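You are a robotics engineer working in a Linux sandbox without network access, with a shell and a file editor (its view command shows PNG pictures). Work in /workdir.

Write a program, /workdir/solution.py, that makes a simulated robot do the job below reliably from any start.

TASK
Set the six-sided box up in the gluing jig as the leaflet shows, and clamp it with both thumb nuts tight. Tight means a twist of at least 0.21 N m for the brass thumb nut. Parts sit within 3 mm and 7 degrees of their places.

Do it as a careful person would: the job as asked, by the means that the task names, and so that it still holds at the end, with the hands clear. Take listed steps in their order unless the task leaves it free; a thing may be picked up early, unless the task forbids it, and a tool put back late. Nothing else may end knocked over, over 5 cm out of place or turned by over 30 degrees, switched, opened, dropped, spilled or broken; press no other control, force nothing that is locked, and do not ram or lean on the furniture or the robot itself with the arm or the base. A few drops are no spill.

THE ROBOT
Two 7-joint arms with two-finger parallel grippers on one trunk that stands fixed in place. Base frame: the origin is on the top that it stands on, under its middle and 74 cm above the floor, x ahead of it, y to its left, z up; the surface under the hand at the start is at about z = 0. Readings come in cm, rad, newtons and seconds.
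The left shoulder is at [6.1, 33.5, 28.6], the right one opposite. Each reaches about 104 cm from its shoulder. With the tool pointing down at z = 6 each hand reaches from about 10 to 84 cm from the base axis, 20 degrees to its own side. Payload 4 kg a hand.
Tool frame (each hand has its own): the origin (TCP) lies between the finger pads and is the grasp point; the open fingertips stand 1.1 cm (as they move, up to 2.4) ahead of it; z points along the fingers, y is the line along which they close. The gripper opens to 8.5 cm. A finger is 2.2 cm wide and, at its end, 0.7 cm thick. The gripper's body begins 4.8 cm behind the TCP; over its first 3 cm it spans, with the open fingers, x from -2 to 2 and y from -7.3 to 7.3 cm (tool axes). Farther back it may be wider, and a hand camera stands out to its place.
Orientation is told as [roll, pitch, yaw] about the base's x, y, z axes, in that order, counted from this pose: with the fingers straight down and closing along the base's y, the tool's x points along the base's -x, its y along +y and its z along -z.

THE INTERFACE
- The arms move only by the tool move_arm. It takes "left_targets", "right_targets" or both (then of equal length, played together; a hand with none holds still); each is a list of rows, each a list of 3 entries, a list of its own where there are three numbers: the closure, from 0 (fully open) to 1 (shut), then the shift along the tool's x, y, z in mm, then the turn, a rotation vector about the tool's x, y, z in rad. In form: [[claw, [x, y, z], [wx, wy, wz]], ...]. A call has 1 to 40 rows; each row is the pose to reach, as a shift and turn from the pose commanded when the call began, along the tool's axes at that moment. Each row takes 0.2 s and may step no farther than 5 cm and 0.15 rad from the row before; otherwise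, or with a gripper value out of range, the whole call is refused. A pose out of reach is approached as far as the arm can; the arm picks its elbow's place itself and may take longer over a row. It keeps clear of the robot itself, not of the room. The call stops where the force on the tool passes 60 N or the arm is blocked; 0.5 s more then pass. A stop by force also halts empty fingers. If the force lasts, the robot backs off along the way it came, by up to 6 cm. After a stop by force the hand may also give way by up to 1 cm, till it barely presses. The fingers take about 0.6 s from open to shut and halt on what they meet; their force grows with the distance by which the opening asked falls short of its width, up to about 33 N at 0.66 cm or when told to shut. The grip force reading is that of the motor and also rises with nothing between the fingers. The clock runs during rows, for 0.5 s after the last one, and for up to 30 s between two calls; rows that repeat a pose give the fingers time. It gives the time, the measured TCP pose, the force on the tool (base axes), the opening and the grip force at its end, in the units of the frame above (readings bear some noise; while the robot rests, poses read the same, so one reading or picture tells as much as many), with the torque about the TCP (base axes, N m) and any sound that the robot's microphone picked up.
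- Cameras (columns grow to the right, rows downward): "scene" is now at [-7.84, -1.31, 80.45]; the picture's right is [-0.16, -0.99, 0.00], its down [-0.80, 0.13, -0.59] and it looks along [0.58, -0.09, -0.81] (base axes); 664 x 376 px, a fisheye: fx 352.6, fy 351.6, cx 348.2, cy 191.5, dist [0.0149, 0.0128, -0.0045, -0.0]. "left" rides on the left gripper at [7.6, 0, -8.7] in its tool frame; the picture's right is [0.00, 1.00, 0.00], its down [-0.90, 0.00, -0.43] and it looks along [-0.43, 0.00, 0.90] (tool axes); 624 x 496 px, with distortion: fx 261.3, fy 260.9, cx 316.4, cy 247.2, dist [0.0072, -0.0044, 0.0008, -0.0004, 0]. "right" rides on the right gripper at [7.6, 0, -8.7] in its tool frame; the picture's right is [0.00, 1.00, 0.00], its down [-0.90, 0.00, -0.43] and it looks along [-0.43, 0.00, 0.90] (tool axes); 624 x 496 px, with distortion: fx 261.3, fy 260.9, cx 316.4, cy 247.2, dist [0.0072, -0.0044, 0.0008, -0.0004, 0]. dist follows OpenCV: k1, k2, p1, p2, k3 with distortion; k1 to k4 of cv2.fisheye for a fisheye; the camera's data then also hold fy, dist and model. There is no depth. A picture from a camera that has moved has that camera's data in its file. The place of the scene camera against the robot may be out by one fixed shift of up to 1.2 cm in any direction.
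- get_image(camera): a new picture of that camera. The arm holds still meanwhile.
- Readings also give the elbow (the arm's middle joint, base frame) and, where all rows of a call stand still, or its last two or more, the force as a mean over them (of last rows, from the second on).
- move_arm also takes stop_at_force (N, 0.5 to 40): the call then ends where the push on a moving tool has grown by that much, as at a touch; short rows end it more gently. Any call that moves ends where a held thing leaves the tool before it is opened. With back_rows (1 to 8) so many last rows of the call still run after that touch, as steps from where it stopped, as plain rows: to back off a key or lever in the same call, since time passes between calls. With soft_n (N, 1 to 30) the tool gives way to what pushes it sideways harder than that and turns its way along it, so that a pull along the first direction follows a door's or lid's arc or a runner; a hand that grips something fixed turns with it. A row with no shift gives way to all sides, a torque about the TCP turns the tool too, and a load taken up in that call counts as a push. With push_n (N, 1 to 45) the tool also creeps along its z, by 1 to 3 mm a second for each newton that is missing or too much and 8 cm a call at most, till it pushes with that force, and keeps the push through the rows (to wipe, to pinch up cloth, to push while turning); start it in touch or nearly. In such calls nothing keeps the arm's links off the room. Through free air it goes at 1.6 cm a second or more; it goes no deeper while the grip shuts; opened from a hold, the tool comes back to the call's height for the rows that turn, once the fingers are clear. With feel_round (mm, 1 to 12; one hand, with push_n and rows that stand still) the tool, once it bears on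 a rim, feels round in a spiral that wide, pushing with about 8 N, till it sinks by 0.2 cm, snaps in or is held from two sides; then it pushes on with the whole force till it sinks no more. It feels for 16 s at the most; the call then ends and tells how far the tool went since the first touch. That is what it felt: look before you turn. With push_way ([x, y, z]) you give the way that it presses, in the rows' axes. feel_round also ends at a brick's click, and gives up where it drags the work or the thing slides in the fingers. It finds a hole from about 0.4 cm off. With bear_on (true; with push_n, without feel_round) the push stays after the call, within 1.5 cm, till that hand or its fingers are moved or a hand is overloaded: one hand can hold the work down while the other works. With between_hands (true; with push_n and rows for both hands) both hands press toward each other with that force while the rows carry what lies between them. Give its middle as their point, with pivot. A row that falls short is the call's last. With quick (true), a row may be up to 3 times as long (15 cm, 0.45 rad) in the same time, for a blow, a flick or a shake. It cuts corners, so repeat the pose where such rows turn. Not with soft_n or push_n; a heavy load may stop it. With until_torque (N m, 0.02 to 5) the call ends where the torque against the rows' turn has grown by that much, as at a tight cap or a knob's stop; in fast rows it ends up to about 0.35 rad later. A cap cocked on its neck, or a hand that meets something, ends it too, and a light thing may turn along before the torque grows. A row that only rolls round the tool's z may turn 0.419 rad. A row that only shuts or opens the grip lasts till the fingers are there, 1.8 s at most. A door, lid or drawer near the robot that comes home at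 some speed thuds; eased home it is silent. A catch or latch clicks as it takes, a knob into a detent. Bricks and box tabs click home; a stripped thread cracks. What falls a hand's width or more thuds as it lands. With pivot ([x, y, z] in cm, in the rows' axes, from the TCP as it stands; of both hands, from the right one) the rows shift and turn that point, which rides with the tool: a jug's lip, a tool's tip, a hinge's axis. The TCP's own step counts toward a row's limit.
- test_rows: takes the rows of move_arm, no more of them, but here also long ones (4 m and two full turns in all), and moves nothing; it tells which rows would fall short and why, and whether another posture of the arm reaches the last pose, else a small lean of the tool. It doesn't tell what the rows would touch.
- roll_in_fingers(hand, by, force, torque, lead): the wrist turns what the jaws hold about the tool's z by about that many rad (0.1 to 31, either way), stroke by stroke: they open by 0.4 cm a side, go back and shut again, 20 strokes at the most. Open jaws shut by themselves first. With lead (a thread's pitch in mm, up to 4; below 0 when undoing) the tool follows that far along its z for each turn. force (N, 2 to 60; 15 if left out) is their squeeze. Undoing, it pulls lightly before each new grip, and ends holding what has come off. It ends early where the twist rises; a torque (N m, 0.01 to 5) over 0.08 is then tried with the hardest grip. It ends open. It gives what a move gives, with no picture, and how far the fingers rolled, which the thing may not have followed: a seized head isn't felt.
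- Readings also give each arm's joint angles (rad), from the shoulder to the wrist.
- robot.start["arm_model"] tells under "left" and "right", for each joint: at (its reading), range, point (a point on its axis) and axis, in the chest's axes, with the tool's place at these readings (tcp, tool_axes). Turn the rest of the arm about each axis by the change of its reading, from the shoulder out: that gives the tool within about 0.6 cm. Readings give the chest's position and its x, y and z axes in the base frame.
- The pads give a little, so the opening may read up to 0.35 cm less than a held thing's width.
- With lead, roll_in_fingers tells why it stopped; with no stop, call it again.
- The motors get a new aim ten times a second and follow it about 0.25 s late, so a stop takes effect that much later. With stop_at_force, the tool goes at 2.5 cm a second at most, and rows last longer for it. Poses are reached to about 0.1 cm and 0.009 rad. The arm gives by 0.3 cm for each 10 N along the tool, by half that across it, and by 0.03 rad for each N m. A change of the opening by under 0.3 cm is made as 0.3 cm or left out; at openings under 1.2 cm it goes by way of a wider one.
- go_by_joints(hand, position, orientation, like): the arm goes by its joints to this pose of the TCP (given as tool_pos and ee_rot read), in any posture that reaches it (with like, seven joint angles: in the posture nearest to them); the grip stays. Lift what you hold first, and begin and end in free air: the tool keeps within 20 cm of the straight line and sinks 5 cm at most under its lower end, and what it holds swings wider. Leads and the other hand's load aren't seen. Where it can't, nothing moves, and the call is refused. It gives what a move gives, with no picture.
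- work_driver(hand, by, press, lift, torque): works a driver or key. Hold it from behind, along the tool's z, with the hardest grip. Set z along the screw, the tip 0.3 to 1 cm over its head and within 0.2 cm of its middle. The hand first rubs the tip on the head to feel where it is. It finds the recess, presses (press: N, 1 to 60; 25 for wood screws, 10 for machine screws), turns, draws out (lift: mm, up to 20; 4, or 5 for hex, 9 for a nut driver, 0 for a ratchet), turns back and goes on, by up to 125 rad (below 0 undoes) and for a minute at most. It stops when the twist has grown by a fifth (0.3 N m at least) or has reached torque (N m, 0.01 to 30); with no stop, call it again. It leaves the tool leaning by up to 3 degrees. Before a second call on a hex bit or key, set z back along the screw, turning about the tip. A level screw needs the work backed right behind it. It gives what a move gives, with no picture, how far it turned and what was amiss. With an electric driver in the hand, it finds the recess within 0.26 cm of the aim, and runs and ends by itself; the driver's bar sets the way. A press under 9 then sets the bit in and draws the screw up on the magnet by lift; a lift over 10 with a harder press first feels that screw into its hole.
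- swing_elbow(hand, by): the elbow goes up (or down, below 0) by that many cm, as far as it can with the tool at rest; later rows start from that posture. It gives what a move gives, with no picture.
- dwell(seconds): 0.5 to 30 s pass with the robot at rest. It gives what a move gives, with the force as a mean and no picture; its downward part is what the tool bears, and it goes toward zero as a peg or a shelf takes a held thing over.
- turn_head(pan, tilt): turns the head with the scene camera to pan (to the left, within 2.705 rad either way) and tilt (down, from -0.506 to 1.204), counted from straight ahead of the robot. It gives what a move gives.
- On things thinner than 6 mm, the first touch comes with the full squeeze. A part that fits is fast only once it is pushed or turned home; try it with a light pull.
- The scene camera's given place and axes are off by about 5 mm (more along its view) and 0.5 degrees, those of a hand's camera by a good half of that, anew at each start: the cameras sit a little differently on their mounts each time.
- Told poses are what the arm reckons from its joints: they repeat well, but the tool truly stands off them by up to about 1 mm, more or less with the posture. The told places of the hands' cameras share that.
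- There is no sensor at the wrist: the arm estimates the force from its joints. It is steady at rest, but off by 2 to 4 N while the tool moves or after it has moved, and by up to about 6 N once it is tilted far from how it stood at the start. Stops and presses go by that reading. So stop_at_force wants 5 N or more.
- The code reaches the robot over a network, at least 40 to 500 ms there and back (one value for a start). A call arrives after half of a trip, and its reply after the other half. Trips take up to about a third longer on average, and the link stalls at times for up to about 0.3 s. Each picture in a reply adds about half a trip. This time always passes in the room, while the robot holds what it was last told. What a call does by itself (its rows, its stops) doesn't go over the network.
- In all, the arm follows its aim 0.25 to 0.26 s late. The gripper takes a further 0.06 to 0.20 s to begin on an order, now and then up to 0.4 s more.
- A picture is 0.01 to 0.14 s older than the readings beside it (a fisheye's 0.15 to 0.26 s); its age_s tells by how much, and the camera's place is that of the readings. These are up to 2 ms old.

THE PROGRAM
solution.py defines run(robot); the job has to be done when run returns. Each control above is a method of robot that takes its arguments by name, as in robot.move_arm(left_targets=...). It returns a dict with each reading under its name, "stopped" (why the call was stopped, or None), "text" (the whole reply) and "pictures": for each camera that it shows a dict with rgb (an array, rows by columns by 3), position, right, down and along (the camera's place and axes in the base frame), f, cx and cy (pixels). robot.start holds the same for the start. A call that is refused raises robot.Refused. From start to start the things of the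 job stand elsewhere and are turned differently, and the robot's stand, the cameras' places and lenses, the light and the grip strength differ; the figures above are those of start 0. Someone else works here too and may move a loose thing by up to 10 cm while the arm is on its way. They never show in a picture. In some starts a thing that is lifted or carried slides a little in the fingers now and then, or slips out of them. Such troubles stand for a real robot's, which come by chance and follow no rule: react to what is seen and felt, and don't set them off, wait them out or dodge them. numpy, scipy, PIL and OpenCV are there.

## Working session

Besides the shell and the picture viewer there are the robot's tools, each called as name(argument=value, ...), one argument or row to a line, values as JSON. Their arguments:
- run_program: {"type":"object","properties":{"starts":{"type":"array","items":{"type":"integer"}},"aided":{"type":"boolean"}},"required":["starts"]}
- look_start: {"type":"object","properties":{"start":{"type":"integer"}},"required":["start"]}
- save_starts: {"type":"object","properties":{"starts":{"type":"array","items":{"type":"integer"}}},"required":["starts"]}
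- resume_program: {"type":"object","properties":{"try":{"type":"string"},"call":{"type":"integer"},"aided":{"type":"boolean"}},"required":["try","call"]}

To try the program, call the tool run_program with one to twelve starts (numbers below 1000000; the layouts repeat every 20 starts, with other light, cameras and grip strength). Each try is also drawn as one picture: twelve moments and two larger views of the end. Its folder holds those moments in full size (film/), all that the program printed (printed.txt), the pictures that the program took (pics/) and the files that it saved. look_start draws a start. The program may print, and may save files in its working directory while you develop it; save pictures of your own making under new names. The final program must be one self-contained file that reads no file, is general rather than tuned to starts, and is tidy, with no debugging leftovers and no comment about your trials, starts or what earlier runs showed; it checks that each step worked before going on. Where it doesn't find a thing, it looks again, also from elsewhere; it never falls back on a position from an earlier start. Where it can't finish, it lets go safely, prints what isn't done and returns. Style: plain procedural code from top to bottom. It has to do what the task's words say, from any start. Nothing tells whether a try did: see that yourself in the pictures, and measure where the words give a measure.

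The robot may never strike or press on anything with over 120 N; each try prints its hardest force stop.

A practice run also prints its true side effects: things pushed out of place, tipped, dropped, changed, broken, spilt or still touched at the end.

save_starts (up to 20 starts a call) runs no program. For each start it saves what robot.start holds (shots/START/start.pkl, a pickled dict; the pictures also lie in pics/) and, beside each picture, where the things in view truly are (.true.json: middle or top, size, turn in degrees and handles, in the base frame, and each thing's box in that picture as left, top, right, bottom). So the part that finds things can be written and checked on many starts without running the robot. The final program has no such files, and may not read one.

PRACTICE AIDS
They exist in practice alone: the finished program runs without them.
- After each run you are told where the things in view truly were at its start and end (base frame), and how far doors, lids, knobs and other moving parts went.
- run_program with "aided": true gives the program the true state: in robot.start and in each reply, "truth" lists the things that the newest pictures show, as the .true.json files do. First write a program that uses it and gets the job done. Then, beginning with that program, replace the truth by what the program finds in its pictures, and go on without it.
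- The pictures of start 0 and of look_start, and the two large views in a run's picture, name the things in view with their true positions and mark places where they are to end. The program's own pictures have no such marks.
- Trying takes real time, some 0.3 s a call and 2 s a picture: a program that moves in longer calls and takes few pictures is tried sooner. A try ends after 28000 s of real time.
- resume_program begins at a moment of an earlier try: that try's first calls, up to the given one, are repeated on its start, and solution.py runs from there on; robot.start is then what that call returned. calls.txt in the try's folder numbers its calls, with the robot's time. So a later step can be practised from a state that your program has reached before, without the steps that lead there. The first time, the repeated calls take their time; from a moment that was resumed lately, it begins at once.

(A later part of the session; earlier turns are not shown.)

resume_program(
  try="045_start157",
  call=642,
  aided=true,
)

```text
start 157: the program ran to its end; ended at 2654 s after 50 calls; force stops 0; side effects: none; picture: runs/047_start157/film.png
truly, at the start (base frame, cm): small wall board middle [31.0, 18.5, 2.9], turned -90.0 degrees; small wall board middle [34.6, 18.5, 2.9], turned -90.0 degrees; small wall board middle [38.2, 18.5, 2.9], turned -90.0 degrees; small wall board middle [41.8, 18.5, 2.9], turned -90.0 degrees; small wall board middle [45.4, 18.5, 2.9], turned -90.0 degrees; small wall board middle [49.0, 18.5, 2.9], turned -90.0 degrees; red corner block middle [26.9, -21.5, 2.8], turned 29.0 degrees; red corner block middle [40.4, -50.8, 2.8], turned 95.0 degrees; red corner block middle [46.6, -25.3, 2.8], turned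 -137.0 degrees; red corner block middle [11.5, -21.7, 2.8], turned 147.0 degrees; red corner block middle [15.4, -34.0, 2.8], turned -175.0 degrees; red corner block middle [28.5, -31.0, 2.8], turned -44.0 degrees; six-sided bottom board middle [33.0, 32.5, 5.9], turned -180.0 degrees; pressing pad middle [48.9, 30.4, 1.5], turned -74.0 degrees; green clamp bar middle [17.4, 2.1, 0.7], turned 54.0 degrees; brass thumb nut middle [41.4, -18.9, 0.9], turned -28.0 degrees
truly, at the end (base frame, cm): small wall board middle [32.5, 1.5, 3.4], turned -120.0 degrees; small wall board middle [32.5, -3.6, 3.4], turned 121.0 degrees; small wall board middle [41.4, 1.5, 3.4], turned -60.0 degrees; small wall board middle [37.0, 4.2, 3.4], turned 180.0 degrees; red corner block middle [33.5, -7.0, 4.0], turned -121.0 degrees; red corner block middle [43.9, -1.0, 4.0], turned 0.0 degrees; red corner block middle [40.5, 5.0, 4.0], turned 59.0 degrees; red corner block middle [40.5, -7.0, 4.0], turned -60.0 degrees; red corner block middle [33.5, 5.0, 4.0], turned 119.0 degrees; red corner block middle [30.1, -1.0, 4.0], turned -180.0 degrees; six-sided bottom board middle [36.9, -1.0, 5.8], turned 30.0 degrees; pressing pad middle [37.1, -1.0, 7.4], turned -90.0 degrees; green clamp bar middle [37.0, -1.0, 9.6], turned -90.0 degrees; brass thumb nut middle [37.0, -10.8, 11.1], turned -162.0 degrees; brass thumb nut middle [37.0, 8.8, 11.1], turned 143.0 degrees; leaflet middle [63.0, -0.1, 13.3], turned -90.0 degrees
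None
nut -10.8 tool turned deg 4.5 t0 -0.06 twist [-0.11, 0.0, -0.03, 0.0, -0.05, 0.05, 0.0, 0.02, 0.01, -0.02, -0.04, 0.15, 0.2, 0.06, 0.27, 0.3, 0.17, 0.32] yaw before [-163.0] under load [-162.0]
None
nut 8.8 tool turned deg 3.25 t0 0.13 twist [-0.08, 0.13, -0.09, 0.27, 0.15, 0.04, 0.15, 0.14, 0.01, 0.25, 0.11, 0.22, 0.34] yaw before [144.0] under load [143.0]
```

```bash
cd /workdir && cp solution_v9.py solution.py && md5sum solution.py runs/045_start157/solution.py && python -m py_compile solution.py && echo restored
```

```text
53a97101255cdf41abc0635e0c01c41a  solution.py
53a97101255cdf41abc0635e0c01c41a  runs/045_start157/solution.py
restored
```

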